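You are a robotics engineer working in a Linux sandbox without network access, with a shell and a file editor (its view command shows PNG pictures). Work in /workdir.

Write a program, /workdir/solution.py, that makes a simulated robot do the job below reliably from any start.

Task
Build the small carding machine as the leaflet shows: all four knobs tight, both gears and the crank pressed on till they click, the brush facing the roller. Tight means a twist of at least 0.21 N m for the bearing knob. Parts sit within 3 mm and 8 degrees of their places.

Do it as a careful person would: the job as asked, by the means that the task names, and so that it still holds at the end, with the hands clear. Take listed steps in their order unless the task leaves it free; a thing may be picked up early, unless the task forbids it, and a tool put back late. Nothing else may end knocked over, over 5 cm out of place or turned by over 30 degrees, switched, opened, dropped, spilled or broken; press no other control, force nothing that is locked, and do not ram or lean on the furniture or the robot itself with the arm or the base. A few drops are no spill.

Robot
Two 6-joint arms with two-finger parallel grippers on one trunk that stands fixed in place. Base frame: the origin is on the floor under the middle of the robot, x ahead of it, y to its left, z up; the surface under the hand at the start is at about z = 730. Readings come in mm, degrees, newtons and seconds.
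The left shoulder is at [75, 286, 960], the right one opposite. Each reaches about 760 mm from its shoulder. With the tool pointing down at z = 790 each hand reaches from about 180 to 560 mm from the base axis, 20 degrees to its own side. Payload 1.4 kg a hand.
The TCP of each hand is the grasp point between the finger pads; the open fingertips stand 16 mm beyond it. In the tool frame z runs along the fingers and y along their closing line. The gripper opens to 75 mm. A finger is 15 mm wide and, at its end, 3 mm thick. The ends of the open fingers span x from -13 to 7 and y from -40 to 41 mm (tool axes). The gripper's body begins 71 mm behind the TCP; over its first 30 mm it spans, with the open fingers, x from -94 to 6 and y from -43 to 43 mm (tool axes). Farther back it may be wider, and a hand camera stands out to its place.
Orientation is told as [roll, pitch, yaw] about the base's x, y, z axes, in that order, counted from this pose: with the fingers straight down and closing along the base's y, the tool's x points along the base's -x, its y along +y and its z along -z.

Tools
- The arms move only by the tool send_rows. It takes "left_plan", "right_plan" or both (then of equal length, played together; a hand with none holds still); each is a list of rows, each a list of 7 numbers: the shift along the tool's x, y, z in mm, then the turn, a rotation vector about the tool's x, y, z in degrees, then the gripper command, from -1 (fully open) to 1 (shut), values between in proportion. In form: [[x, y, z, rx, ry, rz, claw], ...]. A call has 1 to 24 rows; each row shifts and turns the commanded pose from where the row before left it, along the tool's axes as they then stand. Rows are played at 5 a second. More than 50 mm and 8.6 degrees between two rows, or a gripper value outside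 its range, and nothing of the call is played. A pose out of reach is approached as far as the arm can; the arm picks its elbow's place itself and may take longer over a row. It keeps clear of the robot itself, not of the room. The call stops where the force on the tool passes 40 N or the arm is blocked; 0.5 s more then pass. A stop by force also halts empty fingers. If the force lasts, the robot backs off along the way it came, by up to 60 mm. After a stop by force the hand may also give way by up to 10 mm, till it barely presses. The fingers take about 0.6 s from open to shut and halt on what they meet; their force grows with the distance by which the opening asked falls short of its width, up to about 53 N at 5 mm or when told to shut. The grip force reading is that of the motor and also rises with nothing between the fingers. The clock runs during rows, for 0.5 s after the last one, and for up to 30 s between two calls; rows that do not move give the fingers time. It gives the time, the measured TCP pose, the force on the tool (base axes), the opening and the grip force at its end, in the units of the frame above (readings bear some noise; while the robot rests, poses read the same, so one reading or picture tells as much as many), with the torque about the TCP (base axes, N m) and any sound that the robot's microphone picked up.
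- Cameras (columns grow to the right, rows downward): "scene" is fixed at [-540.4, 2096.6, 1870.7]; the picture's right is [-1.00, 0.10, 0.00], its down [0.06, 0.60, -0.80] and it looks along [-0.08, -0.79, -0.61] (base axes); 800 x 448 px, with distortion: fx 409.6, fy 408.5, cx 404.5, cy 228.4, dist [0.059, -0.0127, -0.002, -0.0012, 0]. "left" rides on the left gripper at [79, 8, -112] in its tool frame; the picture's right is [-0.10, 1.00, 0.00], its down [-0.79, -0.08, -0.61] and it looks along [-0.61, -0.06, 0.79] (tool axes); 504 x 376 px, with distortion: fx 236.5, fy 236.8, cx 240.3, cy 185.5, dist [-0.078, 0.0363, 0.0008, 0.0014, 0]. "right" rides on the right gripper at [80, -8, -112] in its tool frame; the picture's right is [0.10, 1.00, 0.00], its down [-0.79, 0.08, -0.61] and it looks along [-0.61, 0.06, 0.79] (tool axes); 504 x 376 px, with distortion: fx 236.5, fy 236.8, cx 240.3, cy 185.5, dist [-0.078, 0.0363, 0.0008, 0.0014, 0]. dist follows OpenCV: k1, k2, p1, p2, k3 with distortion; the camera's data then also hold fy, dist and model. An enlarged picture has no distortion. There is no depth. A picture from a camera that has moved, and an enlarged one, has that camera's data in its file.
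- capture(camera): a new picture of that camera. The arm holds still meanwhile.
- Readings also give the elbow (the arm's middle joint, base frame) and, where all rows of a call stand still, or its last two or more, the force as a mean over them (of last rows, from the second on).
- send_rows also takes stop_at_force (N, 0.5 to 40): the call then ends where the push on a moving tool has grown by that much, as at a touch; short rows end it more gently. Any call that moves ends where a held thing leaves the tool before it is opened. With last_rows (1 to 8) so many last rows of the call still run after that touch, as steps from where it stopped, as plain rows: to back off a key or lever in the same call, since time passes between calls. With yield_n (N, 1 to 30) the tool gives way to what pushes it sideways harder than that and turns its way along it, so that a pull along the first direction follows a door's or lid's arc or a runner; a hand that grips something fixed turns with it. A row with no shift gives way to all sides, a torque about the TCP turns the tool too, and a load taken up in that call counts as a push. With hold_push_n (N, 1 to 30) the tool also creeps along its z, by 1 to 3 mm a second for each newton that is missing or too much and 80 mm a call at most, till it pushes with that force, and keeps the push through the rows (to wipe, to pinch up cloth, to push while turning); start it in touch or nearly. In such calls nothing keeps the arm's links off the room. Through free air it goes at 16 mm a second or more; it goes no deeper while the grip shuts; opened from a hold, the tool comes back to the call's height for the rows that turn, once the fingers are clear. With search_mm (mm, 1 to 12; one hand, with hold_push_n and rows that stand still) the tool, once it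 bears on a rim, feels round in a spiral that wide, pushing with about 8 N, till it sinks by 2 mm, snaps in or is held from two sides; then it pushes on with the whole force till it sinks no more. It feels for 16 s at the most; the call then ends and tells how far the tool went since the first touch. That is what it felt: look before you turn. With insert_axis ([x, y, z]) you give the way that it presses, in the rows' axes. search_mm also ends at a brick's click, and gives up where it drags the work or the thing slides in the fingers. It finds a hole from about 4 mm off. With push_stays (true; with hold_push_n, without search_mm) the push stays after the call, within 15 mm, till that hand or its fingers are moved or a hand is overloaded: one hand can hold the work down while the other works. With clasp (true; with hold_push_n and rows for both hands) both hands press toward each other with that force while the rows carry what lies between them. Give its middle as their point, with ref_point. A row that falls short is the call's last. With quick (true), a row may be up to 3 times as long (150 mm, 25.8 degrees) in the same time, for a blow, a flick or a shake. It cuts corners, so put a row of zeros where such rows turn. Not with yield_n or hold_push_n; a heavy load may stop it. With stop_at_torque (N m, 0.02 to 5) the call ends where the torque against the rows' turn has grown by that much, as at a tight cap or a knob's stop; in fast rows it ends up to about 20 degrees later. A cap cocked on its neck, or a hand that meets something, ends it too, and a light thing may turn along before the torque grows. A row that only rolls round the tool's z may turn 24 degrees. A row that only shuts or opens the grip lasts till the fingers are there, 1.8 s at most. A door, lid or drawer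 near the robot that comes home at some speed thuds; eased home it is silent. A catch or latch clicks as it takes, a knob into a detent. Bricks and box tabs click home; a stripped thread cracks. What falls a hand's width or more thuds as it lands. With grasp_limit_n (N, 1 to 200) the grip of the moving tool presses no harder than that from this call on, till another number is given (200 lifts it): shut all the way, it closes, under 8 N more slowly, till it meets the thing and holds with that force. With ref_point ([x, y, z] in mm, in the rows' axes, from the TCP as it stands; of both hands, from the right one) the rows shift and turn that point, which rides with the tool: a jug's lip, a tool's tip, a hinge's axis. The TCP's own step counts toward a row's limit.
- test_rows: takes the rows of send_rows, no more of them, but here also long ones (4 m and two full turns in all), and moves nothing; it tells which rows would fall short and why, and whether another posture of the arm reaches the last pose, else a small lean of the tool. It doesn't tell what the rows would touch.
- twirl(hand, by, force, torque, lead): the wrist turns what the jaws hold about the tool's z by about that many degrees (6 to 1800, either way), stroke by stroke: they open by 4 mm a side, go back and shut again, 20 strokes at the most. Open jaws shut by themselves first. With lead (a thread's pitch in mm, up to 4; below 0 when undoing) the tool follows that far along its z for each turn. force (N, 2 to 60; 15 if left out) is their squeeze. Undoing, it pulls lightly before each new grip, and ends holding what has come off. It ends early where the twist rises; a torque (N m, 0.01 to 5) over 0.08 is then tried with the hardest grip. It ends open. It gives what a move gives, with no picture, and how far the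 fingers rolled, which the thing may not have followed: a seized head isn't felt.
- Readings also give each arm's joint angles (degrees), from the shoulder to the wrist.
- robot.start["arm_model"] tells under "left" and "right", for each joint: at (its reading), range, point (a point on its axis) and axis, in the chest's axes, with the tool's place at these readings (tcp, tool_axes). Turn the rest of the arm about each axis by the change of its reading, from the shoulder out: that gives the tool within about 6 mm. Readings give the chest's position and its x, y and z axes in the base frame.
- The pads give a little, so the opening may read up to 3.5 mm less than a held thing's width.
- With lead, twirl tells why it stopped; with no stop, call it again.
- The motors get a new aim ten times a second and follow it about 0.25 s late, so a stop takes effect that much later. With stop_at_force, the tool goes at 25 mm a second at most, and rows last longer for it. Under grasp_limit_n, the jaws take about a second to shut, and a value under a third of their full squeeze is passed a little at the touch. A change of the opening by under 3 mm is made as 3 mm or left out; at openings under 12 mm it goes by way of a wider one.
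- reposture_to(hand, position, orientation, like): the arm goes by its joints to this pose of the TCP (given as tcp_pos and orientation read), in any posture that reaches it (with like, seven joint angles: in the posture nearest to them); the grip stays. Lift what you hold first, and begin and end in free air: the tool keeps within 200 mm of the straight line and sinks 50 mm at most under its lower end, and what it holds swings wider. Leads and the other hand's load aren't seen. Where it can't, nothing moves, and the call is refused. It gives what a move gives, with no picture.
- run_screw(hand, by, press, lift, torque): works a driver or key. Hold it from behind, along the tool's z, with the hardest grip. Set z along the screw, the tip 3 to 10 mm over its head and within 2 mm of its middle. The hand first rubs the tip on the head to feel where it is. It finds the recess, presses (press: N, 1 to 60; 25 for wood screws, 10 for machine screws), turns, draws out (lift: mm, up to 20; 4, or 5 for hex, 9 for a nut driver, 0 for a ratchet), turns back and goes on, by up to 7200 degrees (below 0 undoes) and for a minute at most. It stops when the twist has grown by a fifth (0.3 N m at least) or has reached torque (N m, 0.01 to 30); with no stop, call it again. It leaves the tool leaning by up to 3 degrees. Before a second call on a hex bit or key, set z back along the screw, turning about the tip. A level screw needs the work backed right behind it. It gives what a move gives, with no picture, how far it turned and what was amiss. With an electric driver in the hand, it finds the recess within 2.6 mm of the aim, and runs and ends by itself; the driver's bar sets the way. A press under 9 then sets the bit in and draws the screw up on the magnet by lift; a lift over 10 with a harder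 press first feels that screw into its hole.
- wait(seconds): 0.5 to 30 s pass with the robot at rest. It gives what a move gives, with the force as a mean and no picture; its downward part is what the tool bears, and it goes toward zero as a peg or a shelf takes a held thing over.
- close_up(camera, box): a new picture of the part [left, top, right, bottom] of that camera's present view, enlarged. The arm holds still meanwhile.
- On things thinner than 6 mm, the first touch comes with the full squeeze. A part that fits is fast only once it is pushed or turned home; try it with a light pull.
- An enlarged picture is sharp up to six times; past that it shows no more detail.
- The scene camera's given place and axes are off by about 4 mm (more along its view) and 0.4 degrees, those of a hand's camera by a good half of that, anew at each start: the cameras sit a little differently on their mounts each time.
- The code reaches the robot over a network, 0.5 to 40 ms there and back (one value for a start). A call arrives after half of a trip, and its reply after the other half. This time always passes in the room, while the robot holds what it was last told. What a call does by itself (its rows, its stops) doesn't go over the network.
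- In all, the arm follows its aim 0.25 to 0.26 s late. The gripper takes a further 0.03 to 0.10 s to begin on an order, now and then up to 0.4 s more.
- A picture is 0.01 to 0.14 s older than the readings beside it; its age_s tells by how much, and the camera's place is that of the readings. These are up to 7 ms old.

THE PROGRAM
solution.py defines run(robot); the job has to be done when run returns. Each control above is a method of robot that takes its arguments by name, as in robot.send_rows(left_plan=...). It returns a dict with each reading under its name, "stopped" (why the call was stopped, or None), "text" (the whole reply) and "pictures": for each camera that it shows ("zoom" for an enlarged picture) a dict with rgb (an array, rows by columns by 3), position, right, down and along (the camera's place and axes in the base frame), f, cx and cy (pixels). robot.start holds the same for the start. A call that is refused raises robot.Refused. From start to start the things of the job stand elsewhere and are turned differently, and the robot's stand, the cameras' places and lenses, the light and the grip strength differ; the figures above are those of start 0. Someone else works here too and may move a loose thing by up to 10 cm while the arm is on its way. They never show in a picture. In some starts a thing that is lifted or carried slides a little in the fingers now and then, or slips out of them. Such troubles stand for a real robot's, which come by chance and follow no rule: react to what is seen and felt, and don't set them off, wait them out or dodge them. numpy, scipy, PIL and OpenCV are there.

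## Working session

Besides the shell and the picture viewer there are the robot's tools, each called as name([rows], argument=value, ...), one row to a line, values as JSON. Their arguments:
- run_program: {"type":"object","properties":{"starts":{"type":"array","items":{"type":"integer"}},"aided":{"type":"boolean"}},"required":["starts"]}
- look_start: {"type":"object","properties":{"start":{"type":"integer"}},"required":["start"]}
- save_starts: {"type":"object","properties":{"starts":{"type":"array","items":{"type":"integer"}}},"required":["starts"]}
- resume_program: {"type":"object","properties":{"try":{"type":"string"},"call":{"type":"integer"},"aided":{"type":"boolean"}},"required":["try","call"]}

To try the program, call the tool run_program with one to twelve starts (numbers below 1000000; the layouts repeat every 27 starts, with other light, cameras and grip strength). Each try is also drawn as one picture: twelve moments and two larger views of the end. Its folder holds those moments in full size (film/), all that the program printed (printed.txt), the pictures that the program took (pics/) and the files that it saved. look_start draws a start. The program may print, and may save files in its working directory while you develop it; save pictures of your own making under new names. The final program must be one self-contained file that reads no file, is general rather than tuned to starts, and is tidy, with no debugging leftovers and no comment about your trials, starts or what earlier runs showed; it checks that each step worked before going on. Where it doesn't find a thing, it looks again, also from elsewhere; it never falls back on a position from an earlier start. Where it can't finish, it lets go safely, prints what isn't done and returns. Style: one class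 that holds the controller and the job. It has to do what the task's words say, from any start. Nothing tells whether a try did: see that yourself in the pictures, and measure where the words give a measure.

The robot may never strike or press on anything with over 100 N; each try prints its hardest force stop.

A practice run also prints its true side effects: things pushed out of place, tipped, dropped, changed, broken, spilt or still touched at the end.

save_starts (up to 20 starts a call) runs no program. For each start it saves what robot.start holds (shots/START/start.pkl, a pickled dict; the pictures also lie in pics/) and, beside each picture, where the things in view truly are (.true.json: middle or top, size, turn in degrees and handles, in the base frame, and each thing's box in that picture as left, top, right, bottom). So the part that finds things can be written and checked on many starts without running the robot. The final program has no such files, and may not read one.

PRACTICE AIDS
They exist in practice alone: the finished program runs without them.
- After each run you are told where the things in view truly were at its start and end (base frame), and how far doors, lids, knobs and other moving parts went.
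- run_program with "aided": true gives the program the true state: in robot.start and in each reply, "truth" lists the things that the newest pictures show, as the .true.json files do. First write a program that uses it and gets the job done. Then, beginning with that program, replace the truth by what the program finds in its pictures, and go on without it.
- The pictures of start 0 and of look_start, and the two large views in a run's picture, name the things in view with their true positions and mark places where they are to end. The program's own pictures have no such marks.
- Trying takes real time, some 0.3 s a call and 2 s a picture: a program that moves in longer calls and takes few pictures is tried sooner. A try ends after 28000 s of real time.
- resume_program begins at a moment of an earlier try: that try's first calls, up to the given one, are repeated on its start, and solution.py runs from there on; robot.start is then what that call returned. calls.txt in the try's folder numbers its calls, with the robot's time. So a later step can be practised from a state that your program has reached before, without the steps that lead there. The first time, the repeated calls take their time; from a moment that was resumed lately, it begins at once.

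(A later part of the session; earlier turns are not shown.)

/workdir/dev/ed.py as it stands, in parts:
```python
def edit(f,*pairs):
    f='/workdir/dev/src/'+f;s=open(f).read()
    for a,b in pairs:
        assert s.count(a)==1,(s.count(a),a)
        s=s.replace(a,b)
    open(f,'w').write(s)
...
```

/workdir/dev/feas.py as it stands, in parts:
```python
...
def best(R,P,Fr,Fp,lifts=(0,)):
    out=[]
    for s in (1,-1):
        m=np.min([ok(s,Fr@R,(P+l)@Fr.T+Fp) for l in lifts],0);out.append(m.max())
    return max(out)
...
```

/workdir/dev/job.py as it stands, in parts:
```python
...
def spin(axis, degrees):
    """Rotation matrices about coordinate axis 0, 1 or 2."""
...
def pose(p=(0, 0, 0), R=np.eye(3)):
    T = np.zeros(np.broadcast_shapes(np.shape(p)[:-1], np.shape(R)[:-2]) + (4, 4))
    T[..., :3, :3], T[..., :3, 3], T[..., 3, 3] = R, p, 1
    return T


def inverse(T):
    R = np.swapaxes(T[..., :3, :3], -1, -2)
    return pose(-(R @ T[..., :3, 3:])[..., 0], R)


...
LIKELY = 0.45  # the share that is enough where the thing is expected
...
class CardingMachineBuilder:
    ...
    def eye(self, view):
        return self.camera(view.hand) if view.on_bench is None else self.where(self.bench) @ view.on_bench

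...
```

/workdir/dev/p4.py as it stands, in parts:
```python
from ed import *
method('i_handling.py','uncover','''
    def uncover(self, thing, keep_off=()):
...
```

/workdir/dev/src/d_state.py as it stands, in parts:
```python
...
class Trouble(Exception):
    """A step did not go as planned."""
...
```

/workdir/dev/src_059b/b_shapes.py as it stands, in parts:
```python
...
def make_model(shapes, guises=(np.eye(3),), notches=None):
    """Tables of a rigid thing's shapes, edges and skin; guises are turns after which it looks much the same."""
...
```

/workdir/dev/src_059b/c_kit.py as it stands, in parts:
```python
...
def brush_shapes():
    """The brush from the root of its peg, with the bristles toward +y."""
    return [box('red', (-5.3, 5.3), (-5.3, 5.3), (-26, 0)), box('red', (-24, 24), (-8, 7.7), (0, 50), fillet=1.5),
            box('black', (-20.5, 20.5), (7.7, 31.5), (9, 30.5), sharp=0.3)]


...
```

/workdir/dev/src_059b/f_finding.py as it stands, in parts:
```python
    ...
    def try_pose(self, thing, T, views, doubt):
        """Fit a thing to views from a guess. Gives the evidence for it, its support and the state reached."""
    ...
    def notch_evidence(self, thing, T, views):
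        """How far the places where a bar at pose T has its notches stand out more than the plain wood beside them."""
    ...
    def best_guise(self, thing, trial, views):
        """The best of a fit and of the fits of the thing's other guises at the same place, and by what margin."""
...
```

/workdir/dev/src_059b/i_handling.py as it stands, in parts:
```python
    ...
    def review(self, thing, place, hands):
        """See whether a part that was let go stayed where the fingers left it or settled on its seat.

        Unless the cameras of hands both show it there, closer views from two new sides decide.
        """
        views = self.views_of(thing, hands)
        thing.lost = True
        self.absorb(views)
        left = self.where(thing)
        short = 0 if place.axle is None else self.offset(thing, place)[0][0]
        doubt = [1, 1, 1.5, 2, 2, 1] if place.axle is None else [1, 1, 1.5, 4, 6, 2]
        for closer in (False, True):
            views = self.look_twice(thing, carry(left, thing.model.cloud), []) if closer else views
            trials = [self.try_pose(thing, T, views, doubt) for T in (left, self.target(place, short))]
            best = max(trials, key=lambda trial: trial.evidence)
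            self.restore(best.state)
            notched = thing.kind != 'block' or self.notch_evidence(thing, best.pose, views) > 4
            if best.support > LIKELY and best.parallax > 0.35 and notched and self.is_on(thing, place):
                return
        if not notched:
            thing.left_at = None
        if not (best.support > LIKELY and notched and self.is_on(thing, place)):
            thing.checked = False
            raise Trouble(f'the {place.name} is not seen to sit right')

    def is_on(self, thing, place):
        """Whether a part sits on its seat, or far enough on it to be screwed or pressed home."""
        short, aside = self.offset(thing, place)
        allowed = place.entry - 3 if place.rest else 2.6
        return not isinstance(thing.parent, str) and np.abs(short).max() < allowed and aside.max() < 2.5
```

```bash
cd /workdir; F='s/ cam (\[[^]]*\] ?)+//; s/  +\|/ |/g'; sed -n '935,1050p' runs/059_start79/log.txt | grep -v "CHECKPOINT\|real \|fingers [lr]\|find_frame\|frame at" | sed -E "$F" | cut -c1-150; echo; sed -n '655,690p' runs/059_start80/log.txt | grep -v "CHECKPOINT\|real \|settle" | sed -E "$F" | cut -c1-150
```

```text
1222  1802   look#217 lr| frame 0.88/123 | pick 0.87/75 [0.1 0.0 -0.3 0.0 0.3 -0.0]
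1222  1802   offset short [45.3] entry 50 aside [1.3]
1223  1806  > release pick frame
1225  1808  > review pick pick
1227  1808   look#218 lr| frame 0.78/167 | pick 0.87/75 [0.0 0.0 0.0 0.0 0.0 0.0]
1227  1808   trial ev 8.8 sup 0.83 par 0.87 at [0.9 0.2 0.6 -0.2 -0.7 -0.0]
1227  1808   trial ev 8.9 sup 0.84 par 0.87 at [0.4 0.6 0.0 0.2 -0.8 -0.0]
1227  1808   offset short [0.0] entry 50 aside [1.3]
1227  1808 > mount brush
1227  1808  offset short [-4.7] entry 26 aside [206.3]
1227  1808  offset short [-4.7] entry 26 aside [206.3]
1227  1808  plan brush 4.4 right at[0.0 -9.2 45.7] z[0.0 0.8 -0.6]
1227  1808  > grasp brush
1231  1816   settle right 1 miss [-0.8 0.3 1.1]
1232  1816   look#219 r| frame 0.00/0 | brush 0.74/108 [2.5 0.5 -0.6 0.7 -0.8 0.7]
1234  1818   settle right 2 miss [0.6 -0.2 0.2]
1235  1818   look#220 r| frame 0.00/0 | brush 0.53/111 [-0.4 -0.0 0.3 0.0 0.1 0.1]
1237  1820   settle right 2 miss [0.7 -0.4 -0.3]
1239  1823   drawn out brush lag 2.2
1240  1823   look#221 r| frame 0.00/0 | brush 0.44/77 [0.0 0.0 0.0 0.0 0.0 0.0]
1240  1823   mistrust right
1240  1823   look#222 r| frame 0.00/0 | brush 0.40/83 [0.0 0.0 0.0 0.0 0.0 0.0]
1240  1823   mistrust right
1240  1823   look#223 r| frame 0.00/0 | brush 0.51/62 [10.6 2.4 9.3 -1.3 17.6 -1.5]
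1240  1823   TROUBLE the brush is not seen in the fingers
1240  1823  > recover
1246  1834    look#224 l| frame 0.89/177 | brush 0.00/0 [0.0 0.0 0.0 0.0 0.0 0.0]
1248  1836    look#225 l| frame 0.89/177 | brush 0.00/0 [0.0 0.0 0.0 0.0 0.0 0.0]
1248  1836  offset short [199.5] entry 26 aside [289.3]
1249  1836  look#226 r| frame 0.87/109 | brush 0.46/73 [2.2 0.5 -2.4 0.0 1.8 -0.6]
1249  1836  mistrust right
1249  1836  look#227 r| frame 0.85/111 | brush 0.53/74 [4.6 1.2 -5.6 -0.3 2.2 -0.5]
1249  1836  mistrust right
1249  1836  look#228 r| frame 0.87/109 | brush 0.62/63 [5.7 -2.8 8.4 1.7 11.8 0.5]
1249  1836  plan brush 5.0 right at[1.3 -9.1 49.0] z[0.0 0.6 -0.8]
1249  1836  > engage brush brush
1254  1852   look#229 lr| frame 0.78/267 | brush 0.32/153 [-0.0 0.0 -0.0 -0.0 0.0 -0.0]
1254  1852   mistrust right
1254  1852   look#230 lr| frame 0.78/265 | brush 0.64/157 [-4.6 2.3 -10.3 -3.3 -11.7 -1.6]
1255  1856   settle right 1 miss [-0.6 0.7 -0.8]
1259  1856   look#231 rllr| frame 0.76/804 | brush 0.50/341 [-0.3 0.5 0.5 0.1 0.1 0.1]
1259  1856   mistrust right
1259  1856   look#232 rllr| frame 0.76/802 | brush 0.51/345 [-0.6 0.6 0.8 0.6 0.0 0.5]
1259  1856   mistrust right
1259  1856   look#233 rllr| frame 0.76/801 | brush 0.51/354 [-0.9 0.5 1.1 1.3 -0.1 1.0]
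1267  1868   settle right 8 miss [0.5 0.1 -0.1]
1270  1869   look#234 lr| frame 0.82/296 | brush 0.52/116 [-0.2 -0.1 0.5 0.3 0.0 0.1]
1270  1869   offset short [19.6] entry 26 aside [1.7]
1271  1872  > release brush frame
1273  1875  > review brush brush
1275  1875   look#235 lr| frame 0.71/386 | brush 0.52/116 [0.0 0.0 0.0 0.0 0.0 0.0]
1275  1875   trial ev -2.6 sup 0.38 par 0.00 at [0.4 0.2 -0.4 -2.3 0.8 0.1]
1275  1875   trial ev -2.1 sup 0.40 par 0.00 at [1.9 1.0 -0.1 -2.2 0.6 0.2]
1279  1883   look#236 r| frame 0.82/149 | brush 0.19/128 [-0.0 -0.0 0.0 0.0 0.0 -0.0]
1281  1886   look#237 r| frame 0.77/179 | brush 0.25/167 [-0.0 -0.0 0.1 0.0 0.0 0.0]
1281  1886   trial ev 13.5 sup 0.54 par 0.55 at [0.5 -1.0 1.0 -10.1 0.3 -0.7]
1281  1886   trial ev 13.4 sup 0.54 par 0.55 at [2.0 -0.2 1.2 -10.1 -0.0 -0.6]
1281  1886   offset short [1.6] entry 26 aside [5.1]
1281  1886   offset short [1.6] entry 26 aside [5.1]
1281  1886   TROUBLE the brush is not seen to sit right
1281  1886  > recover
1284  1892    look#238 l| frame 0.89/226 | brush 0.54/15 [-0.0 -0.0 -0.0 -0.0 0.0 -0.0]
1286  1896    look#239 r| frame 0.86/269 | brush 0.68/65 [0.1 -0.1 0.1 0.0 -0.0 0.2]
1286  1896  > inspect brush
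1288  1906   look#240 r| frame 0.78/191 | brush 0.61/169 [-0.1 0.1 -0.0 0.1 -0.0 -0.1]
1290  1910   look#241 r| frame 0.81/119 | brush 0.69/131 [-0.0 0.0 -0.0 -0.0 0.1 0.1]
1290  1910   find brush True 0.66 [637.0 -157.2 837.9] up [-0.0 -0.2 -1.0]
1290  1910  offset short [102.2] entry 26 aside [12.9]
1290  1910  offset short [102.2] entry 26 aside [12.9]
1290  1910  plan brush 33.0 left at[6.4 0.0 -21.7] z[-0.6 0.0 0.8] right at[0.0 -10.4 44.0] z[0.0 0.9 -0.5]
1290  1910  > grasp brush
1295  1924   settle left 1 miss [-0.8 -0.1 1.2]
1296  1924   look#242 l| frame 0.82/58 | brush 0.77/90 [-0.1 -0.4 0.4 -0.3 -1.4 0.8]
1298  1927   settle left 2 miss [0.4 -0.3 0.8]
1299  1927   look#243 l| frame 0.81/58 | brush 0.64/79 [0.0 -0.2 -0.3 -0.1 -0.7 -0.4]
1302  1930   settle left 3 miss [-0.0 0.7 -1.4]
1304  1934   drawn out brush lag 1.4
1305  1934   look#244 l| frame 0.85/18 | brush 0.89/110 [-1.0 0.4 -0.1 0.4 0.4 -0.7]
1305  1934  plan brush 15.5 left at[7.1 -0.6 -20.0] z[-0.6 0.0 0.8] right at[0.0 -10.4 44.0] z[0.0 0.9 -0.5]
1305  1934  > hand_over brush
1307  1940   > grasp brush
1311  1946    settle right 1 miss [1.0 -0.0 0.8]
1313  1946    look#245 lr| frame 0.86/76 | brush 0.85/191 [0.1 0.1 -0.3 -0.3 0.4 -0.3]
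1315  1949    settle right 2 miss [0.4 -0.8 -0.7]
1317  1949    look#246 lr| frame 0.89/72 | brush 0.85/144 [0.3 -0.0 0.1 0.0 0.3 0.1]
1318  1950    settle right 1 miss [0.4 -0.3 -0.6]
1323  1954    look#247 lr| frame 0.86/67 | brush 0.87/159 [-0.2 -0.1 -0.1 0.2 -0.3 -0.1]
1323  1954  plan brush 5.0 right at[0.0 -10.5 43.5] z[0.0 0.9 -0.5]
1323  1954  > engage brush brush
1330  1967   look#248 lr| frame 0.90/318 | brush 0.87/139 [0.7 -0.2 -0.9 0.2 -0.5 0.3]
1332  1970   settle right 2 miss [0.2 -0.4 -1.2]
1336  1970   look#249 rllr| frame 0.80/814 | brush 0.67/352 [0.0 0.1 -0.3 -0.4 -0.2 -0.2]
1342  1976   settle right 6 miss [-0.4 0.5 -0.4]
1344  1982   stir 1.5 [0.9 0.3 -0.0 0.4 0.0 0.0] -> [1.0 -0.3 -6.2 -0.7 0.0 0.1]
1347  1983   look#250 lr| frame 0.84/299 | brush 0.71/115 [-0.2 0.1 0.4 -0.1 0.2 0.0]

 834  1263   STOP left row 16 (left hand): the torque grew by the amount asked; the commande F [0.0 0.3 0.7] [-0.4 0.0 0.3]  q [12.4 41.5 73.0 65.9 88
 835  1264   fingers left 42 -> 41.9
 836  1264   look#153 l| frame 0.89/230 | knob 0.81/84 [-0.0 -0.1 0.1 -0.1 0.4 -0.0]
 836  1264   height 0.06
 837  1266 > mount near right knob
 837  1266  > inspect knob
 839  1269   look#154 r| frame 0.00/0 | knob 0.04/95 [0.0 0.0 0.0 0.0 0.0 0.0]
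 843  1276   look#155 r| frame 0.00/0 | knob 0.04/101 [0.0 0.0 0.0 0.0 0.0 0.0]
 843  1276   find knob False 0.11 [297.6 -355.7 742.4] up [1.0 0.0 0.0]
 843  1276   TROUBLE the right camera has no place to look from
 843  1276  > recover
 844  1283   > find_frame
 846  1285    look#156 l| frame 0.88/257 | knob 0.11/171 [0.0 0.0 0.0 0.0 0.0 0.0]
 848  1289    look#157 r| frame 0.78/349 | knob 0.11/171 [0.0 0.0 0.0 0.0 0.0 0.0]
 848  1289    frame at [-0.2 0.0 -0.0 0.0 -0.0 -0.1]
 848  1289  > survey
 850  1297   look#158 l| frame 0.96/70 | knob 0.11/171 [0.0 0.0 0.0 0.0 0.0 0.0]
 852  1300   look#159 l| frame 0.93/186 | knob 0.11/171 [0.0 0.0 0.0 0.0 0.0 0.0]
 854  1302   look#160 l| frame 0.00/0 | knob 0.11/171 [0.0 0.0 0.0 0.0 0.0 0.0]
 856  1305   look#161 l| frame 0.00/0 | knob 0.11/171 [0.0 0.0 0.0 0.0 0.0 0.0]
 858  1307   look#162 r| frame 0.89/89 | knob 0.11/171 [0.0 0.0 0.0 0.0 0.0 0.0]
 860  1311   look#163 l| frame 0.81/13 | knob 0.11/171 [0.0 0.0 0.0 0.0 0.0 0.0]
 862  1314   look#164 r| frame 0.00/0 | knob 0.11/171 [0.0 0.0 0.0 0.0 0.0 0.0]
 864  1316   look#165 r| frame 0.00/0 | knob 0.11/171 [0.0 0.0 0.0 0.0 0.0 0.0]
 864  1316   find knob False 0.26 [297.6 -355.7 742.4] up [1.0 0.0 0.0]
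 866  1322   look#166 l| frame 0.93/112 | knob 0.26/35 [0.0 0.0 0.0 0.0 0.0 0.0]
 868  1325   look#167 l| frame 0.77/137 | knob 0.26/35 [0.0 0.0 0.0 0.0 0.0 0.0]
 870  1329   look#168 l| frame 0.86/93 | knob 0.26/35 [0.0 0.0 0.0 0.0 0.0 0.0]
 872  1331   look#169 l| frame 0.99/12 | knob 0.26/35 [0.0 0.0 0.0 0.0 0.0 0.0]
```

```bash
cd /workdir; grep -n "brush" runs/059_start79/log.txt | grep "find\|guises" | cut -c1-160; python3 dev/see2.py 059_start79 219 221 229 237; grep -n "'brush'" -A8 dev/src/c_kit.py | head -40
```

```text
12:  20    26  find brush True 0.92 [485.0 -142.8 777.4] up [-0.0 -0.0 1.0]
756: 948  1442    find brush True 0.85 [485.0 -143.1 777.3] up [-0.0 0.0 1.0]
777: 972  1476     find brush True 0.61 [642.4 -373.2 760.7] up [-1.0 0.0 0.0]
1017:1290  1910   find brush True 0.66 [637.0 -157.2 837.9] up [-0.0 -0.2 -1.0]
122:    'brush': make_model(brush_shapes()),
123-}
124-
125-TRUNK = make_model([rod('black', 2, (0, 0), 75, (0, 1800)), box('black', (-300, 173), (-440, 440), (794, 862)),
126-                    rod('black', 2, (60, 300), 64, (862, 1020)), rod('black', 2, (60, -300), 64, (862, 1020))])
127-
128-# The room that gears and crank need in front of the frame.
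129-FORECOURT = make_model([box('pale', (-145, -52), (-90, 100), (0, 80))])
130-
--
142:LOOSE = ['chute', 'brush'] + 2 * ['block'] + 2 * ['cap'] + 4 * ['knob']
143-HOLDERS += [('washer', (-130, y, 8)) for y in (-90, -140, -190, -240)]
144-
145-
```

View /workdir/pics/sheet.png

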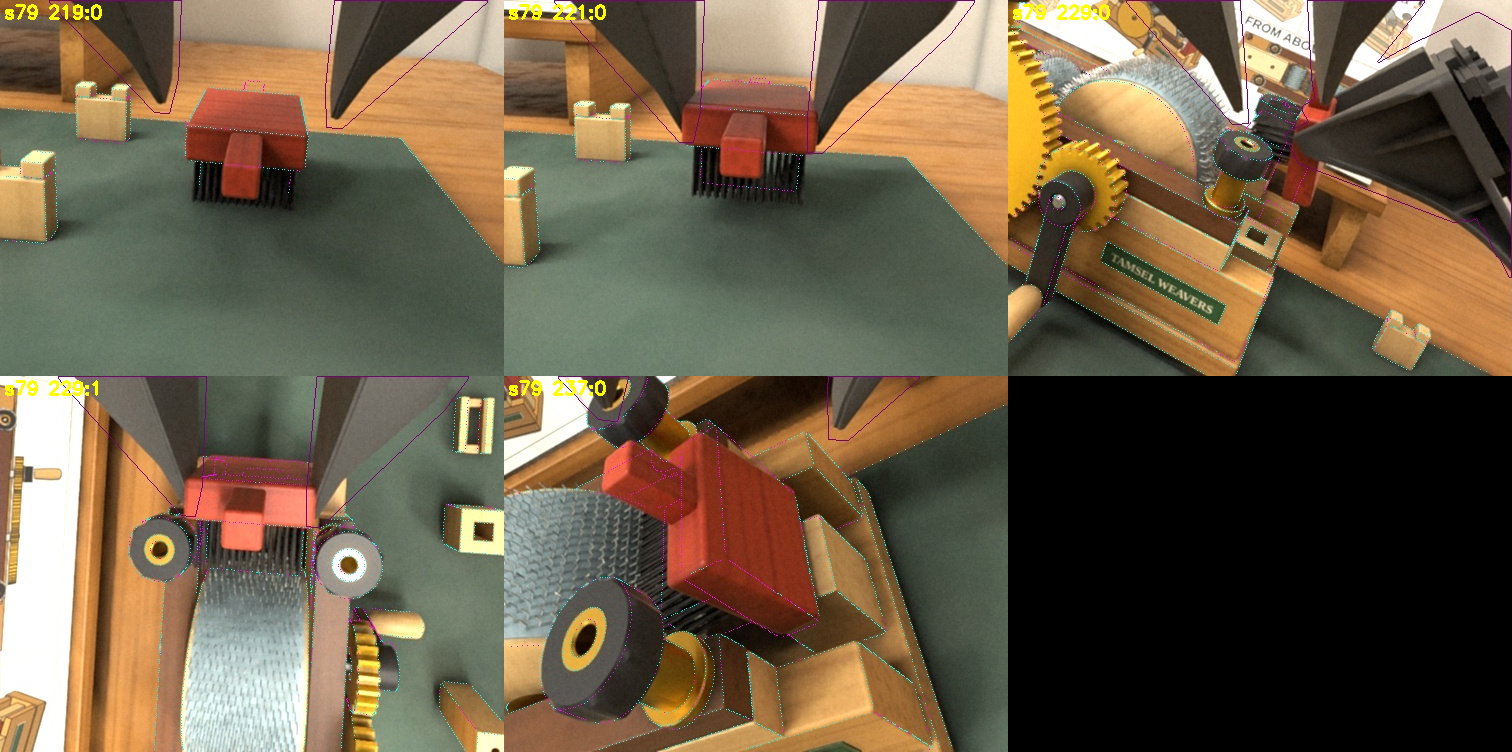

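```bash
cd /workdir; F='s/ cam (\[[^]]*\] ?)+//; s/  +\|/ |/g'; sed -n '756,778p' runs/059_start79/log.txt | grep -v "CHECKPOINT\|real \|fingers [lr]\|settle" | sed -E "$F" | cut -c1-150; cat dev/src/f_finding.py; grep -n "def brush_shapes" -A14 dev/src/c_kit.py
```

```text
 948  1442    find brush True 0.85 [485.0 -143.1 777.3] up [-0.0 0.0 1.0]
 948  1442   > grasp brush
 953  1450    look#176 r| frame 0.93/149 | brush 0.80/106 [0.0 0.5 -0.6 0.1 0.3 0.3]
 956  1453    look#177 r| frame 0.91/126 | brush 0.84/65 [0.0 0.4 -0.3 -0.5 0.1 -0.0]
 959  1458    drawn out brush lag 4.4
 960  1458    look#178 r| frame 0.97/144 | brush 0.82/58 [-0.8 0.1 0.9 -0.1 2.3 0.1]
 960  1458   > put_down brush
 963  1464    look#179 r| frame 0.67/53 | brush 0.83/60 [-0.5 -0.3 0.7 0.2 0.3 0.1]
 965  1467    > release brush bench
 967  1469    > inspect brush
 970  1472     mistrust right
 970  1472     look#180 r| frame 0.00/0 | brush 0.02/188 [0.0 0.0 0.0 0.0 0.0 0.0]
 972  1476     mistrust right
 972  1476     look#181 r| frame 0.00/0 | brush 0.01/152 [0.0 0.0 0.0 0.0 0.0 0.0]
 972  1476     find brush True 0.61 [642.4 -373.2 760.7] up [-1.0 0.0 0.0]
 972  1476  offset short [98.9] entry 10.5 aside [230.2]
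    # ------------------------------------------------------------ finding

    def surprise(self, view, without=()):
        """On a coarse raster: the depth of what is known, and how much better each stuff explains the colour."""
        tone = tones(cv2.resize(view.rgb, tuple(view.size // 4), interpolation=cv2.INTER_AREA))
        rows, columns = np.indices(tone.shape[:2])
        pixels = np.stack([columns, rows], -1).reshape(-1, 2) * 4 + 1.5
        camera = self.eye(view)
        rays = np.c_[(pixels - view.centre) / view.f, np.ones(len(pixels))] @ camera[:3, :3].T
        depth, expected = (v.reshape(rows.shape) for v in self.first_hits(camera[:3, 3], rays, without=without))
        likely = np.exp(-mismatch(tone[..., None, :], slice(None)) / 2) / STUFF_SPREAD.prod(2)
        likely = likely.transpose(2, 3, 0, 1)
        likely = likely + 0.1 * likely[:, ::-1] + 0.5 * likely[STUFF['any']].max(0) + 0.2
        known = [likely[k].max(0) * cv2.dilate(np.uint8(expected == k), np.ones((3, 3))) for k in np.unique(expected)]
        ratio = np.clip(np.log(likely / np.max(known, 0)), -3, 3) * self.in_view(view, pixels).reshape(rows.shape)
        ratio = np.where((expected == STUFF['any']) & np.isfinite(depth), np.minimum(ratio, 0), ratio)
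        return SimpleNamespace(view=view, camera=camera, rays=rays, depth=depth, ratio=ratio)

    def colour_score(self, model, poses, maps):
        """How well a model's skin at each pose explains colours that nothing known explains; 1 is a full view."""
        skin, score = model.skin, np.zeros(len(poses))
        shaded = (poses[:, 2, :3] @ skin.normal.T < 0.6).astype(int)
        for m in maps:
            relative = inverse(m.camera) @ poses
            middle = carry(relative, [model.centre])[:, 0]
            reach = m.view.size / 2 + (m.view.f * length(model.extent) / np.maximum(middle[:, 2:], 1))
            near = np.flatnonzero((np.abs(self.project(m.view, middle) - m.view.size / 2) < reach).all(1))
            point = carry(relative[near], skin.point)
            cell = np.floor(self.project(m.view, point) / 4).astype(int)
            inside = ((cell >= 0) & (cell < m.view.size // 4)).all(-1) & (point[..., 2] > 20)
            column, row = np.moveaxis(cell * inside[..., None], -1, 0)
            facing = -(skin.normal @ np.swapaxes(relative[near, :3, :3], 1, 2) * unit(point)).sum(-1)
            shown = inside & (facing > 0) & (point[..., 2] < m.depth[row, column] + 8)
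            score[near] += (m.ratio[skin.stuff, shaded[near], row, column] * facing * shown) @ skin.area
        return score / (0.75 * skin.area.sum())

    def heights(self):
        """A function that sets poses down on the bare bench or, where piled, on whatever is known to lie there."""
        bench = self.where(self.bench)
        x, y = grid(np.arange(-260, 400, 5.0), np.arange(-640, 700, 5.0))
        top = carry(bench, [1e5 * Z])[0]
        depth = self.first_hits(top, carry(bench, np.c_[x, y, 0 * x]) - top)[0]
        bare = np.where((np.abs(x) < 165) & (np.abs(y) < 440), 0.0, -9)
        levels = np.stack([bare, np.clip((1 - depth) * 1e5, -9, 140)]).reshape(2, 132, -1)
        levels[1] = cv2.erode(levels[1], np.ones((2, 2)))

        def set_down(model, poses, piled):
            points = carry(inverse(bench) @ poses, model.hull[::len(model.hull) // 120 + 1])
            i, j = np.moveaxis(np.clip(np.rint((points[..., :2] + [260, 640]) / 5), 0, [131, 267]).astype(int), -1, 0)
            return shifted(poses, (levels[piled[:, None], i, j] - points[..., 2]).max(1)[:, None] * Z)
        return set_down

    def evolve(self, poses, tags, score, jitter, settle, apart):
        """Improve poses by random changes that shrink, keeping several distinct ones alive. Best first."""
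        for scale in (1, 1, 0.8, 0.6, 0.45, 0.3, 0.2, 0.12, 0):
            poses = settle(poses, tags)
            merit, kept = score(poses), []
            order = np.argsort(-merit)
            while len(order) and len(kept) < 12 + 40 * scale:
                kept.append(order[0])
                order = order[length(difference(poses[order[:1]], poses[order]) / apart) > 1.1 - 0.6 * scale]
            parents = np.r_[kept, self.random.choice(kept, int(500 * (scale > 0)))].astype(int)
            change = self.random.normal(size=(len(parents), 6)) * jitter * scale * (np.arange(len(parents)) >= len(kept))[:, None]
            poses, tags = nudged(poses[parents], change), tags[parents]
        return poses, merit[kept]

    def candidates(self, model, views, near=None):
        """Poses at which a thing that has come to rest might lie, by its colours, with their scores."""
        maps, set_down = [self.surprise(view) for view in views], self.heights()
        level = self.where(self.bench)[2, 3] + np.sort(model.extent)[0]
        common = np.bincount(model.skin.stuff, model.skin.area, len(STUFFS)) > 0.25 * model.skin.area.sum()
        seeds, weights = [], []
        for m in maps:
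            ahead = np.minimum((level - m.camera[2, 3]) / np.minimum(m.rays[:, 2], -1e-3), m.depth.ravel())
            seeds.append(m.camera[:3, 3] + ahead[:, None] * m.rays)
            weights.append(np.maximum(cv2.blur(m.ratio[common].max((0, 1)), (2, 2)).ravel(), 0) ** 2 * (ahead / m.view.f) ** 2)
        seeds, weights = np.concatenate(seeds), np.concatenate(weights)
        spot = carry(inverse(self.where(self.bench)), seeds)
        weights = weights * (np.abs(spot[:, 0] - 40) < 260) * (np.abs(spot[:, 1]) < 620)
        weights *= 1 if near is None else np.exp(-(length(seeds - near) / 150) ** 2)
        if not weights.any():
            return [], []
        count, hull = 4000, ConvexHull(model.hull)
        corners = model.hull[hull.simplices]
        area = length(np.cross(corners[:, 1] - corners[:, 0], corners[:, 2] - corners[:, 0]))
        down = hull.equations[self.random.choice(len(area), count, p=area / area.sum()), :3]
        R = spin(2, self.random.uniform(0, 360, count)) @ turning(
            unit(np.cross(down, -Z) + 1e-6 * X) * np.degrees(np.arccos(np.clip(-down[:, 2:], -1, 1))))
        R[::3] = Rotation.random(len(R[::3]), self.random).as_matrix()
        anchors = model.centre + 0.4 * model.extent * self.random.uniform(-1, 1, (count, 3))
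        places = seeds[self.random.choice(len(seeds), count, p=weights / weights.sum())]
        poses, centred = pose(places + (R @ (model.centre - anchors)[..., None])[..., 0], R), pose(-model.centre)
        size = length(model.extent)
        tilt, yaw = np.minimum(12, 300 / size), np.minimum(25, 700 / size)
        found, merit = self.evolve(
            poses, (self.random.uniform(size=count) < 0.25).astype(int),
            lambda T: self.colour_score(model, T @ centred, maps) - 0.004 * (T[:, 2, 3] - level),
            np.array([3 + size / 12] * 3 + [tilt, tilt, yaw]),
            lambda T, piled: set_down(model, T @ centred, piled) @ inverse(centred), np.array([8 + size / 6] * 3 + [70] * 3))
        return found @ centred, merit

    def try_pose(self, thing, T, views, doubt):
        """Fit a thing to views from a guess. Gives the evidence for it, its support and the state reached."""
        before = self.snapshot()
        self.believe(thing, thing.parent, inverse(self.where(thing.parent)) @ T, doubt)
        thing.support = thing.evidence = thing.parallax = 0.0
        self.match(views, self.with_riders(thing))
        trial = SimpleNamespace(evidence=thing.evidence + self.notch_evidence(thing, self.where(thing), views),
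                                support=thing.support, parallax=thing.parallax, pose=self.where(thing), state=self.snapshot())
        self.restore(before)
        return trial

    def notch_evidence(self, thing, T, views):
        """How far the places where a bar at pose T has its notches stand out more than the plain wood beside them."""
        notches, total = thing.model.notches, 0.0
        for view in views if notches else ():
            camera = self.eye(view)
            points = carry(T, notches.point + np.array([0, -12, 12, -24, 24])[:, None, None] * Y)
            rays, seen = points[:3] - camera[:3, 3], carry(inverse(camera), points)
            pixels = self.project(view, seen)
            free = self.first_hits(camera[:3, 3], rays.reshape(-1, 3), without=[thing])[0].reshape(3, -1) > 1
            shown = (free & self.in_view(view, pixels[:3])).all(0)
            facing = -(notches.normal @ T[:3, :3].T * unit(rays[0])).sum(1)
            smooth = cv2.GaussianBlur(view.rgb, (0, 0), 1)
            tone = tones(cv2.remap(smooth, np.float32(pixels), None, cv2.INTER_LINEAR)) * [1, 1.5, 1.5]
            contrast = length(tone[1:3] - tone[0]).min(0) - length(tone[3:] - tone[1:3]).min(0)
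            weight = np.clip(facing * view.f / np.maximum(seen[0, :, 2], 1) - 0.25, 0, 1) * shown
            total += weight @ (np.clip(contrast / 0.12, 0, 1) - 0.25)
        return total

    def best_guise(self, thing, trial, views):
        """The best of a fit and of the fits of the thing's other guises at the same place, and by what margin."""
        centre = pose(thing.model.centre)
        others = [self.try_pose(thing, trial.pose @ centre @ pose(R=R) @ inverse(centre), views, [1.5, 1.5, 1, 3, 3, 1])
                  for R in thing.model.guises[1:]]
        trials = [trial] + others
        merit = np.array([t.evidence + 0.5 * t.pose[2, 2] for t in trials])
        if thing.left_at:
            upward = (self.where(thing.left_at[0]) @ thing.left_at[1])[2, :3]
            merit += [8 * (t.pose[2, :3] @ upward > 0.9) for t in trials]
        thing.margin = merit.max() - np.sort(np.r_[-np.inf, merit])[-2]
        return trials[merit.argmax()]

    def find(self, thing, views, near=None):
        """Search kept views for a loose thing: by its colours, where it was last, and where a hand left it."""
        model, tried, trials = thing.model, [], []
        guesses = [] if thing.lost else [(self.where(thing), 0.3)]
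        if thing.left_at:
            guesses.append((self.where(thing.left_at[0]) @ thing.left_at[1], 0.3))
        thing.lost, thing.parent = True, self.bench
        poses, scores = self.candidates(model, views, near)
        for T, score in zip(poses, scores):
            if score > max(0.15, 0.4 * scores[0]) and len(tried) < 5 and all(
                    distance(model, carry(inverse(other) @ T, model.hull)).max() > 7 for other in tried):
                tried.append(T)
                guesses.append((T, score))
        for T, score in guesses:
            trial = self.try_pose(thing, T, views, [4, 4, 1.5, 7, 7, min(10, 400 / length(model.extent))])
            trials += [(trial.evidence + 3 * score, trial)] if trial.support > FOUND else []
        best = self.best_guise(thing, max(trials, key=lambda item: item[0])[1], views) if trials else None
        thing.lost = best is None or best.support < FOUND or best.evidence < 1.5
        if not thing.lost:
            self.restore(best.state)
            self.loosen(thing, [1, 1, 0.5, 1, 1, 0.5])
            thing.support = best.support
        return not thing.lost

    def find_bench(self, views):
        """Find the board by its colours, then let its edges and those of the things on it set the arms right."""
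        maps = [self.surprise(view) for view in views]
        marks = [(MODELS['bench'], np.eye(4), 4)] + [(t.model, t.local, 1) for t in (self.frame, self.named('large gear')[0])]
        x, y, yaw = grid(np.arange(300, 720, 40), np.arange(-320, 400, 40), np.arange(-24, 25, 8))
        poses, _ = self.evolve(pose(np.c_[x, y, 0 * x + BOARD_HEIGHT], spin(2, yaw)), 0 * x,
                               lambda T: sum(share * self.colour_score(m, T @ local, maps) for m, local, share in marks),
                               np.array([20, 20, 0, 0, 0, 3]), lambda T, _: T, np.array([40] * 3 + [8] * 3))
        start = self.snapshot()
        for T in poses:
            self.bench.local = T
            for thing in self.things:
                thing.lost = False
            if all(self.match([view], self.things)[0] > LIKELY for view in views):
                return True
            self.restore(start)
        for thing in self.things:
            thing.lost = True
        return False

    def find_frame(self):
        """Look at the frame with both cameras and fit it anew, since it may have been moved. Gives the views."""
        frame, views = self.frame, []
        points = carry(self.where(frame), frame.model.centre + (frame.model.extent + [40, 0, 0]) * CUBE * [1, 1, 0.5])
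        last, slide = self.where(frame), np.array([1, 1, 0, 0, 0, 0.35])
        for hand in 2 * self.hands_for(points):
            if len(views) < 2:
                self.believe(frame, self.bench, frame.local, 4 * slide)
                with contextlib.suppress(Trouble):
                    views.append(self.look_at(hand, points, (300, 380, 460), self.with_riders(frame), [v.sight for v in views]))
        if not views:
            raise Trouble('there is no place to see the frame from')
        maps = [self.surprise(view, without=self.with_riders(frame)) for view in views]
        poses, _ = self.evolve(nudged(last, 40 * slide * self.random.normal(size=(600, 6))), np.zeros(600),
                               lambda T: self.colour_score(frame.model, T, maps), 10 * slide, lambda T, _: T,
                               np.array([15] * 3 + [6] * 3))
        trials = [self.try_pose(frame, T, views, 4 * slide + 0.03) for T in [last, self.where(frame), *poses[:4]]]
        self.restore(max(trials, key=lambda trial: trial.evidence).state)
        self.loosen(frame, BUDGE)
        frame.checked = True
        return views

    def hands_for(self, points):
        """The free hands, the one nearest to the points first."""
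        return sorted((hand for hand in SIDE if not self.arms[hand].load),
                      key=lambda hand: length(points.mean(0) - SHOULDER * [1, SIDE[hand], 1]))

    def survey(self):
        """Look over the whole bench, each round from other sides, till nothing is missing."""
        x, y = grid([-115, -40, 40, 115], [-135, -45, 45, 135])
        tiles = [(a, side * b) for side in (1, -1) for a, b in ((-90, 130), (130, 130), (130, 390), (-90, 390))]
        views, sights = [], {tile: [] for tile in tiles}
        for _ in range(3):
            for tile in tiles:
                points = carry(self.where(self.bench), np.c_[x + tile[0], y + tile[1], 0 * x + 10])
                for hand in self.hands_for(points):
                    with contextlib.suppress(Trouble):
                        views.append(self.look_at(hand, points, (330, 400, 480), unlike=sights[tile]))
                        sights[tile].append(views[-1].sight)
                        break
            for thing in self.things:
                if thing.lost:
                    thing.checked = False
                    self.find(thing, views)
            if not any(thing.lost for thing in self.things):
                return

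    def look_twice(self, thing, cloud, views, wide=False):
        """Add views, from two new sides, of the points where a part is thought to lie or, if wide, of what is round them."""
        points, ranges = np.r_[cloud, cloud.mean(0) + 30 * CUBE], length(thing.model.extent) + np.array([150, 200, 270])
        if wide:
            points, ranges = np.r_[cloud.mean(0)[:2], self.where(self.bench)[2, 3] + 15] + 130 * CUBE * [1, 1, 0], (330, 400)
        for _ in range(2):
            views.append(self.look_at(self.hands_for(points)[0], points, ranges, [thing], [view.sight for view in views]))
        return views

    def inspect(self, thing, views):
        """Look for a part from close by, then round that place, then on the whole bench."""
        cloud = carry(self.where(thing), thing.model.cloud)
        for wide in (False, True):
            if self.find(thing, self.look_twice(thing, cloud, views, wide), cloud.mean(0)):
                thing.checked = not wide and thing.margin > 8
                return
        self.survey()
        if thing.lost:
            raise Trouble(f'the {thing.kind} is not to be seen')

    def make_sure(self, thing):
        """Inspect a part till it has been seen from close by, and it is clear which way up it lies."""
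        views = []
        for _ in range(3):
            if not thing.checked and not isinstance(thing.parent, str):
                self.inspect(thing, views)

    def named(self, kind):
        return [thing for thing in self.things if thing.kind == kind]

102:def brush_shapes():
103-    """The brush from the root of its peg, with the bristles toward +y."""
104-    return [box('red', (-5.3, 5.3), (-5.3, 5.3), (-26, 0)), box('red', (-24, 24), (-8, 7.7), (0, 50), fillet=1.5),
105-            box('black', (-20.5, 20.5), (7.7, 31.5), (9, 30.5), sharp=0.3)]
106-
107-
108-MODELS = {
109-    'bench': make_model(bench_shapes()),
110-    'frame': make_model(frame_shapes()),
111-    'block': bar_model('pale', 16, 1),
112-    'cap': bar_model('brown', 14, -1),
113-    'chute': make_model(chute_shapes(), spin(1, [0, 180])),
114-    'small roller': make_model(roller_shapes(18, 65), spin(2, [0, 180])),
115-    'large roller': make_model(roller_shapes(48, 78), spin(2, [0, 180])),
116-    'washer': make_model(washer_shapes()),
```

```bash
cd /workdir/dev; grep -n "guises" src/*.py; grep -n "def make_model" -A32 src/b_shapes.py; grep -n "def bar_model" -A22 src/c_kit.py; sed -n 108,124p src/c_kit.py
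```

```text
src/b_shapes.py:107:def make_model(shapes, guises=(np.eye(3),), notches=None):
src/b_shapes.py:108:    """Tables of a rigid thing's shapes, edges and skin; guises are turns after which it looks much the same."""
src/b_shapes.py:109:    model = SimpleNamespace(shapes=shapes, guises=guises, notches=notches)
src/f_finding.py:132:        """The best of a fit and of the fits of the thing's other guises at the same place, and by what margin."""
src/f_finding.py:135:                  for R in thing.model.guises[1:]]
107:def make_model(shapes, guises=(np.eye(3),), notches=None):
108-    """Tables of a rigid thing's shapes, edges and skin; guises are turns after which it looks much the same."""
109-    model = SimpleNamespace(shapes=shapes, guises=guises, notches=notches)
110-    low, high = np.array([s.low for s in shapes]), np.array([s.high for s in shapes])
111-    model.middle, model.half = (low + high) / 2, (high - low) / 2
112-    model.stuff = np.array([s.stuff for s in shapes])
113-    model.round = np.array([(np.arange(3) != s.axis) & (s.axis >= 0) for s in shapes], float)
114-    model.radius = (model.half * model.round).max(1)
115-    model.solid = model.half.min(1) > 0.2
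116-    model.centre, model.extent = (low.min(0) + high.max(0)) / 2, (high.max(0) - low.min(0)) / 2
117-    edges = [(k, s, *edge) for k, s in enumerate(shapes) if s.sharp for edge in edge_samples(s)]
118-    columns = []
119-    for number, (k, shape, points, tangent, m, n, radius) in enumerate(edges):
120-        step = length(points[1] - points[0])
121-        vectors = [np.broadcast_to(v, points.shape) for v in (points, tangent, m, n)]
122-        numbers = (radius, step, shape.sharp, k, number, np.arange(len(points)))
123-        columns.append(vectors + [np.broadcast_to(v, len(points)) for v in numbers])
124-    names = 'point tangent first second radius step sharp shape edge place'.split()
125-    model.edges = {name: np.concatenate(column) for name, column in zip(names, zip(*columns))}
126-    beside = distance(model, model.edges['point'] + 1.2 * model.edges['first'])
127-    inlaid = (model.edges['radius'] > 0) | (model.edges['sharp'] == 1) | (beside < 0.3)
128-    model.edges = {name: column[inlaid] for name, column in model.edges.items()}
129-    model.hull = np.concatenate([
130-        (points + radius * (m + n))[np.unique(np.linspace(0, len(points) - 1, len(points) // 10 + 2).astype(int))]
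131-        for s, solid in zip(shapes, model.solid) if solid for points, _, m, n, radius in edge_samples(s) if m.any()])
132-    model.hull = model.hull[np.unique(np.rint(model.hull / 2), axis=0, return_index=True)[1]]
133-    coloured = [s for s, solid in zip(shapes, model.solid) if s.stuff == STUFF['board']
134-                or solid and s.stuff not in (STUFF['any'], STUFF['bench'])]
135-    spacing = np.sqrt(sum(area.sum() for s in coloured for _, _, area in skin_samples(s, 99)) / 400)
136-    faces = [(*face, np.full(len(face[0]), s.stuff)) for s in coloured for face in skin_samples(s, spacing)]
137-    point, normal, area, stuff = map(np.concatenate, zip(*faces))
138-    bare = distance(model, point + 0.5 * normal) > 0
139-    model.skin = SimpleNamespace(point=point[bare], normal=normal[bare], area=area[bare], stuff=stuff[bare])
46:def bar_model(stuff, height, notched):
47-    """A bearing block or cap from its middle, lying along y; notched is +1 for notches on top."""
48-    top = height / 2
49-    shapes = [box(stuff, (-9, 9), (-121, 121), (-top, top))]
50-    shapes += [rod('hole', 2, (0, y), 3.5, mark(z)) for y in (-108, 108) for z in (-top, top)]
51-    for y in (-40.5, 40.5):
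52-        shapes.append(box(stuff, (-9, 9), (y - 5.4, y + 5.4), mark(notched * top), sharp=0.5))
53-        shapes += [rod(stuff, 0, (y, notched * top), 5.4, mark(x), sharp=0.5) for x in (-9, 9)]
54-    across = [(x, y, top, 0, 0, 1) for x in (-6, -2, 2, 6) for y in (-4, -2, 0, 2, 4)]
55-    mouths = [(9 * side, y, top - depth, side, 0, 0) for side in (-1, 1)
56-              for y, depth in ((-3, 1.5), (-1, 1.5), (1, 1.5), (3, 1.5), (-2, 3), (0, 3), (2, 3), (0, 4.2))]
57-    notch = np.array(across + mouths) * [1, 1, notched, 1, 1, notched]
58-    notches = np.concatenate([notch + [0, y, 0, 0, 0, 0] for y in (-40.5, 40.5)])
59-    return make_model(shapes, spin(1, [0, 90, 180, 270]), SimpleNamespace(point=notches[:, :3], normal=notches[:, 3:]))
60-
61-
62-def chute_shapes():
63-    shapes = [box('cream', (-26, 26), (-56, 56), (0, 6))]
64-    shapes += [box('cream', x, (-56, 56), (6, 20)) for x in ((-26, -22), (22, 26))]
65-    return shapes + [rod('hole', 2, (0, y), 3.9, mark(z)) for y in (-27.5, 27.5) for z in (0, 6)]
66-
67-
68-def roller_shapes(radius, tip):
MODELS = {
    'bench': make_model(bench_shapes()),
    'frame': make_model(frame_shapes()),
    'block': bar_model('pale', 16, 1),
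    'cap': bar_model('brown', 14, -1),
    'chute': make_model(chute_shapes(), spin(1, [0, 180])),
    'small roller': make_model(roller_shapes(18, 65), spin(2, [0, 180])),
    'large roller': make_model(roller_shapes(48, 78), spin(2, [0, 180])),
    'washer': make_model(washer_shapes()),
    'knob': make_model(knob_shapes()),
    'large gear': make_model(gear_shapes(60.5)),
    'small gear': make_model(gear_shapes(22)),
    'crank': make_model(crank_shapes()),
    'pick': make_model(pick_shapes()),
    'brush': make_model(brush_shapes()),
}
```

```bash
cd /workdir/dev; export PYTHONPATH=/workdir/dev:$PYTHONPATH; cat > /tmp/e2.py <<'EOF'
from ed import *
edit('b_shapes.py',('''def make_model(shapes, guises=(np.eye(3),), notches=None):
    """Tables of a rigid thing's shapes, edges and skin; guises are turns after which it looks much the same."""
''','''def make_model(shapes, guises=(np.eye(3),), notches=None, pivot=None):
    """Tables of a rigid thing's shapes, edges and skin.

    Guises are turns, about the pivot or else the middle, after which it looks much the same.
    """
'''),('''    edges = [(k, s, *edge) for k, s''','''    model.pivot = model.centre if pivot is None else pivot
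    edges = [(k, s, *edge) for k, s'''))
edit('c_kit.py',("make_model(brush_shapes()),","make_model(brush_shapes(), spin(1, [0, 180]), pivot=25 * Z),"))
edit('f_finding.py',("        centre = pose(thing.model.centre)\n        others = [self.try_pose(thing, trial.pose @ centre @ pose(R=R) @ inverse(centre), views, [1.5, 1.5, 1, 3, 3, 1])",
"        pivot = thing.model.pivot\n        others = [self.try_pose(thing, trial.pose @ pose(pivot, R) @ pose(-pivot), views, [1.5, 1.5, 1, 3, 3, 1])"))
edit('i_handling.py',("""            notched = thing.kind != 'block' or self.notch_evidence(thing, best.pose, views) > 4
            if best.support > LIKELY and best.parallax > 0.35 and notched and self.is_on(thing, place):
                return
        if not notched:
            thing.left_at = None
        if not (best.support > LIKELY and notched and self.is_on(thing, place)):
            thing.checked = False
            raise Trouble(f'the {place.name} is not seen to sit right')
""","""            upright = self.is_upright(thing, best, views)
            seated = best.support > LIKELY and upright and self.is_on(thing, place)
            if seated and best.parallax > 0.35:
                return
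        if not upright:
            thing.left_at = None
        if not seated:
            thing.checked = False
            raise Trouble(f'the {place.name} is not seen to sit right')

    def is_upright(self, thing, trial, views):
        \"\"\"Whether a part that could also stand on its seat upside down is seen to be the right way up.\"\"\"
        if thing.kind == 'block':
            return self.notch_evidence(thing, trial.pose, views) > 4
        return thing.kind != 'brush' or self.best_guise(thing, trial, views) is trial
"""))
EOF
python3 /tmp/e2.py; python3 build.py; cat t24.py; sed -n 1,60p dbg.py
```

```text
"""offline: rebuild views of a run at given call numbers"""
from t8 import *
from t17 import loadp
import json
from PIL import Image
def setread(b,P,n):
    rd=dict(b.reading)
    for hand in SIDE:
        ps=[p for p in P if p['hand']==hand and p['n']<=n]
        if not ps: continue
        p=ps[-1];T=p['pose']
        rd[hand+'_tcp_pos']=T[:3,3];rd[hand+'_orientation']=Rotation.from_matrix(T[:3,:3]@DOWN.T).as_euler('xyz',degrees=True)
        rd[hand+'_joint angles']=np.insert(p['q'],2,0);rd[hand+'_width']=p['width']
    b.take_reading(rd)
def picture(run,n):
    calls=[int(l.split()[0]) for l in open('/workdir/runs/%s/calls.txt'%run) if 'close_up' in l]
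    nums=sorted(int(os.path.basename(f).split('_')[0]) for f in glob.glob('/workdir/runs/%s/pics/*_zoom.png'%run))
    f='/workdir/runs/%s/pics/%03d_zoom'%(run,nums[calls.index(n)]);d=json.load(open(f+'.json'));d['rgb']=np.array(Image.open(f+'.png').convert('RGB'));return d
def views_at(b,run,calls,keep=True):
    P=loadp('/workdir/runs/%s/plays.pkl'%run);out=[]
    for n in calls:
        setread(b,P,n);pic=picture(run,n)
        hand=min(SIDE,key=lambda h:length(b.camera(h)[:3,3]-pic['position']))
        v=b.prepare_view(hand,pic)
        if keep: b.absorb([v]);b.keep(v)
        out.append(v)
    return out
def notch2(self,thing,T,views,show=False):
    notches, total = thing.model.notches, 0.0
    for view in views if notches else ():
        camera = self.eye(view)
        points = carry(T, notches.point + np.array([0, -12, 12, -24, 24])[:, None, None] * Y)
        rays, seen = points - camera[:3, 3], carry(inverse(camera), points)
        pixels = self.project(view, seen)
        free = self.first_hits(camera[:3, 3], rays.reshape(-1, 3), without=[thing])[0].reshape(5, -1) > 1
        shown = (free & self.in_view(view, pixels))[:3].all(0)
        facing = -(notches.normal @ T[:3, :3].T * unit(rays[0])).sum(1)
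        tone = tones(cv2.remap(cv2.GaussianBlur(view.rgb,(0,0),1.0), np.float32(pixels), None, cv2.INTER_LINEAR))* [1, 1.5, 1.5]
        contrast = length((tone[1:3] - tone[0])).min(0)
        plain = length(tone[3:]-tone[1:3]).min(0)
        weight = np.clip(facing * view.f / np.maximum(seen[0, :, 2], 1) - 0.25, 0, 1) * shown
        if show: print('   w%.1f contrast %.3f plain %.3f'%(weight.sum(),weight@contrast/max(weight.sum(),1e-9),weight@plain/max(weight.sum(),1e-9)),np.histogram(contrast,[0,.02,.04,.07,.1,.15,.3,9],weights=weight)[0].round(1))
        total += weight @ (np.clip((contrast-plain) / 0.12,0, 1) - 0.25)
    return total
if __name__=='__main__':
  for run,cp,calls,near in (('054_start5','cp_near_cap.pkl',(522,524),(609,-423)),('054_start5','cp_far_cap.pkl',(452,454),(545,-388)),('054_start5','cp_near_cap_again.pkl',(590,592),(539,-50))):
    b=off(run+'/'+cp);thing=min(b.named('cap'),key=lambda t:length(carry(t.local,[t.model.centre])[0,:2]+[540,-30]-near))
    vs=views_at(b,run,calls);centre=pose(thing.model.centre)
    for R in thing.model.guises:
        t=b.try_pose(thing,b.where(thing)@centre@pose(R=R)@inverse(centre),vs,[1.5,1.5,1,3,3,1]);n=b.notch_evidence(thing,t.pose,vs)
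        print(calls,'up',f1(t.pose[:3,2]),'z %.1f edges %.1f notch %.1f new %.1f'%(t.pose[2,3],t.evidence-n,n,notch2(b,thing,t.pose,vs,True)))
import sys,pickle,time,os,types
sys.path.insert(0,'/workdir/dev')
import job
from job import *
from sheet import sheet
np.set_printoptions(precision=2,suppress=True,linewidth=170)
def overlay(b,view,things=None,z=1,text=''):
    im=cv2.resize(np.clip(view.rgb,0,255).astype(np.uint8)[...,::-1],None,fx=z,fy=z)
    cs,_=cv2.findContours(cv2.resize(view.covered,None,fx=z,fy=z),cv2.RETR_LIST,cv2.CHAIN_APPROX_NONE);cv2.drawContours(im,cs,-1,(120,0,120),1)
    for t in things or [t for t in b.things if not t.lost]:
        l=b.outline(view,t,3/z)
        if l is None: continue
        lk,pl=b.edge_profiles(view,l,.5);hit=(lk*(np.abs(pl)<1.5)).max(1)
        for u,h in zip(l.pixel,hit):
            im[int((u[1]+.5)*z),int((u[0]+.5)*z)]=(255,255,0) if h>.25 else (255,0,255)
    im=np.ascontiguousarray(im[::-1,::-1]);cv2.putText(im,text,(4,im.shape[0]-6),0,.45,(0,255,255),1)
    return im
def save(b,f,**extra):
    r=b.robot;b.robot=None;ms=[t.model for t in b.things]
    for t in b.things: t.model=None
    d={k:v for k,v in b.__dict__.items() if not callable(v) and k!='trials'};d['reading']={k:v for k,v in b.reading.items() if k!='pictures'}
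    pickle.dump((d,extra),open(f,'wb'));b.robot=r
    for t,m in zip(b.things,ms): t.model=m
def load(f,robot=None,cls=None):
    d,extra=pickle.load(open(f,'rb'));b=object.__new__(cls or CardingMachineBuilder);b.__dict__.update(d);b.robot=robot
    for t in b.things: t.model=MODELS[t.kind]
    return b,types.SimpleNamespace(**extra)
```

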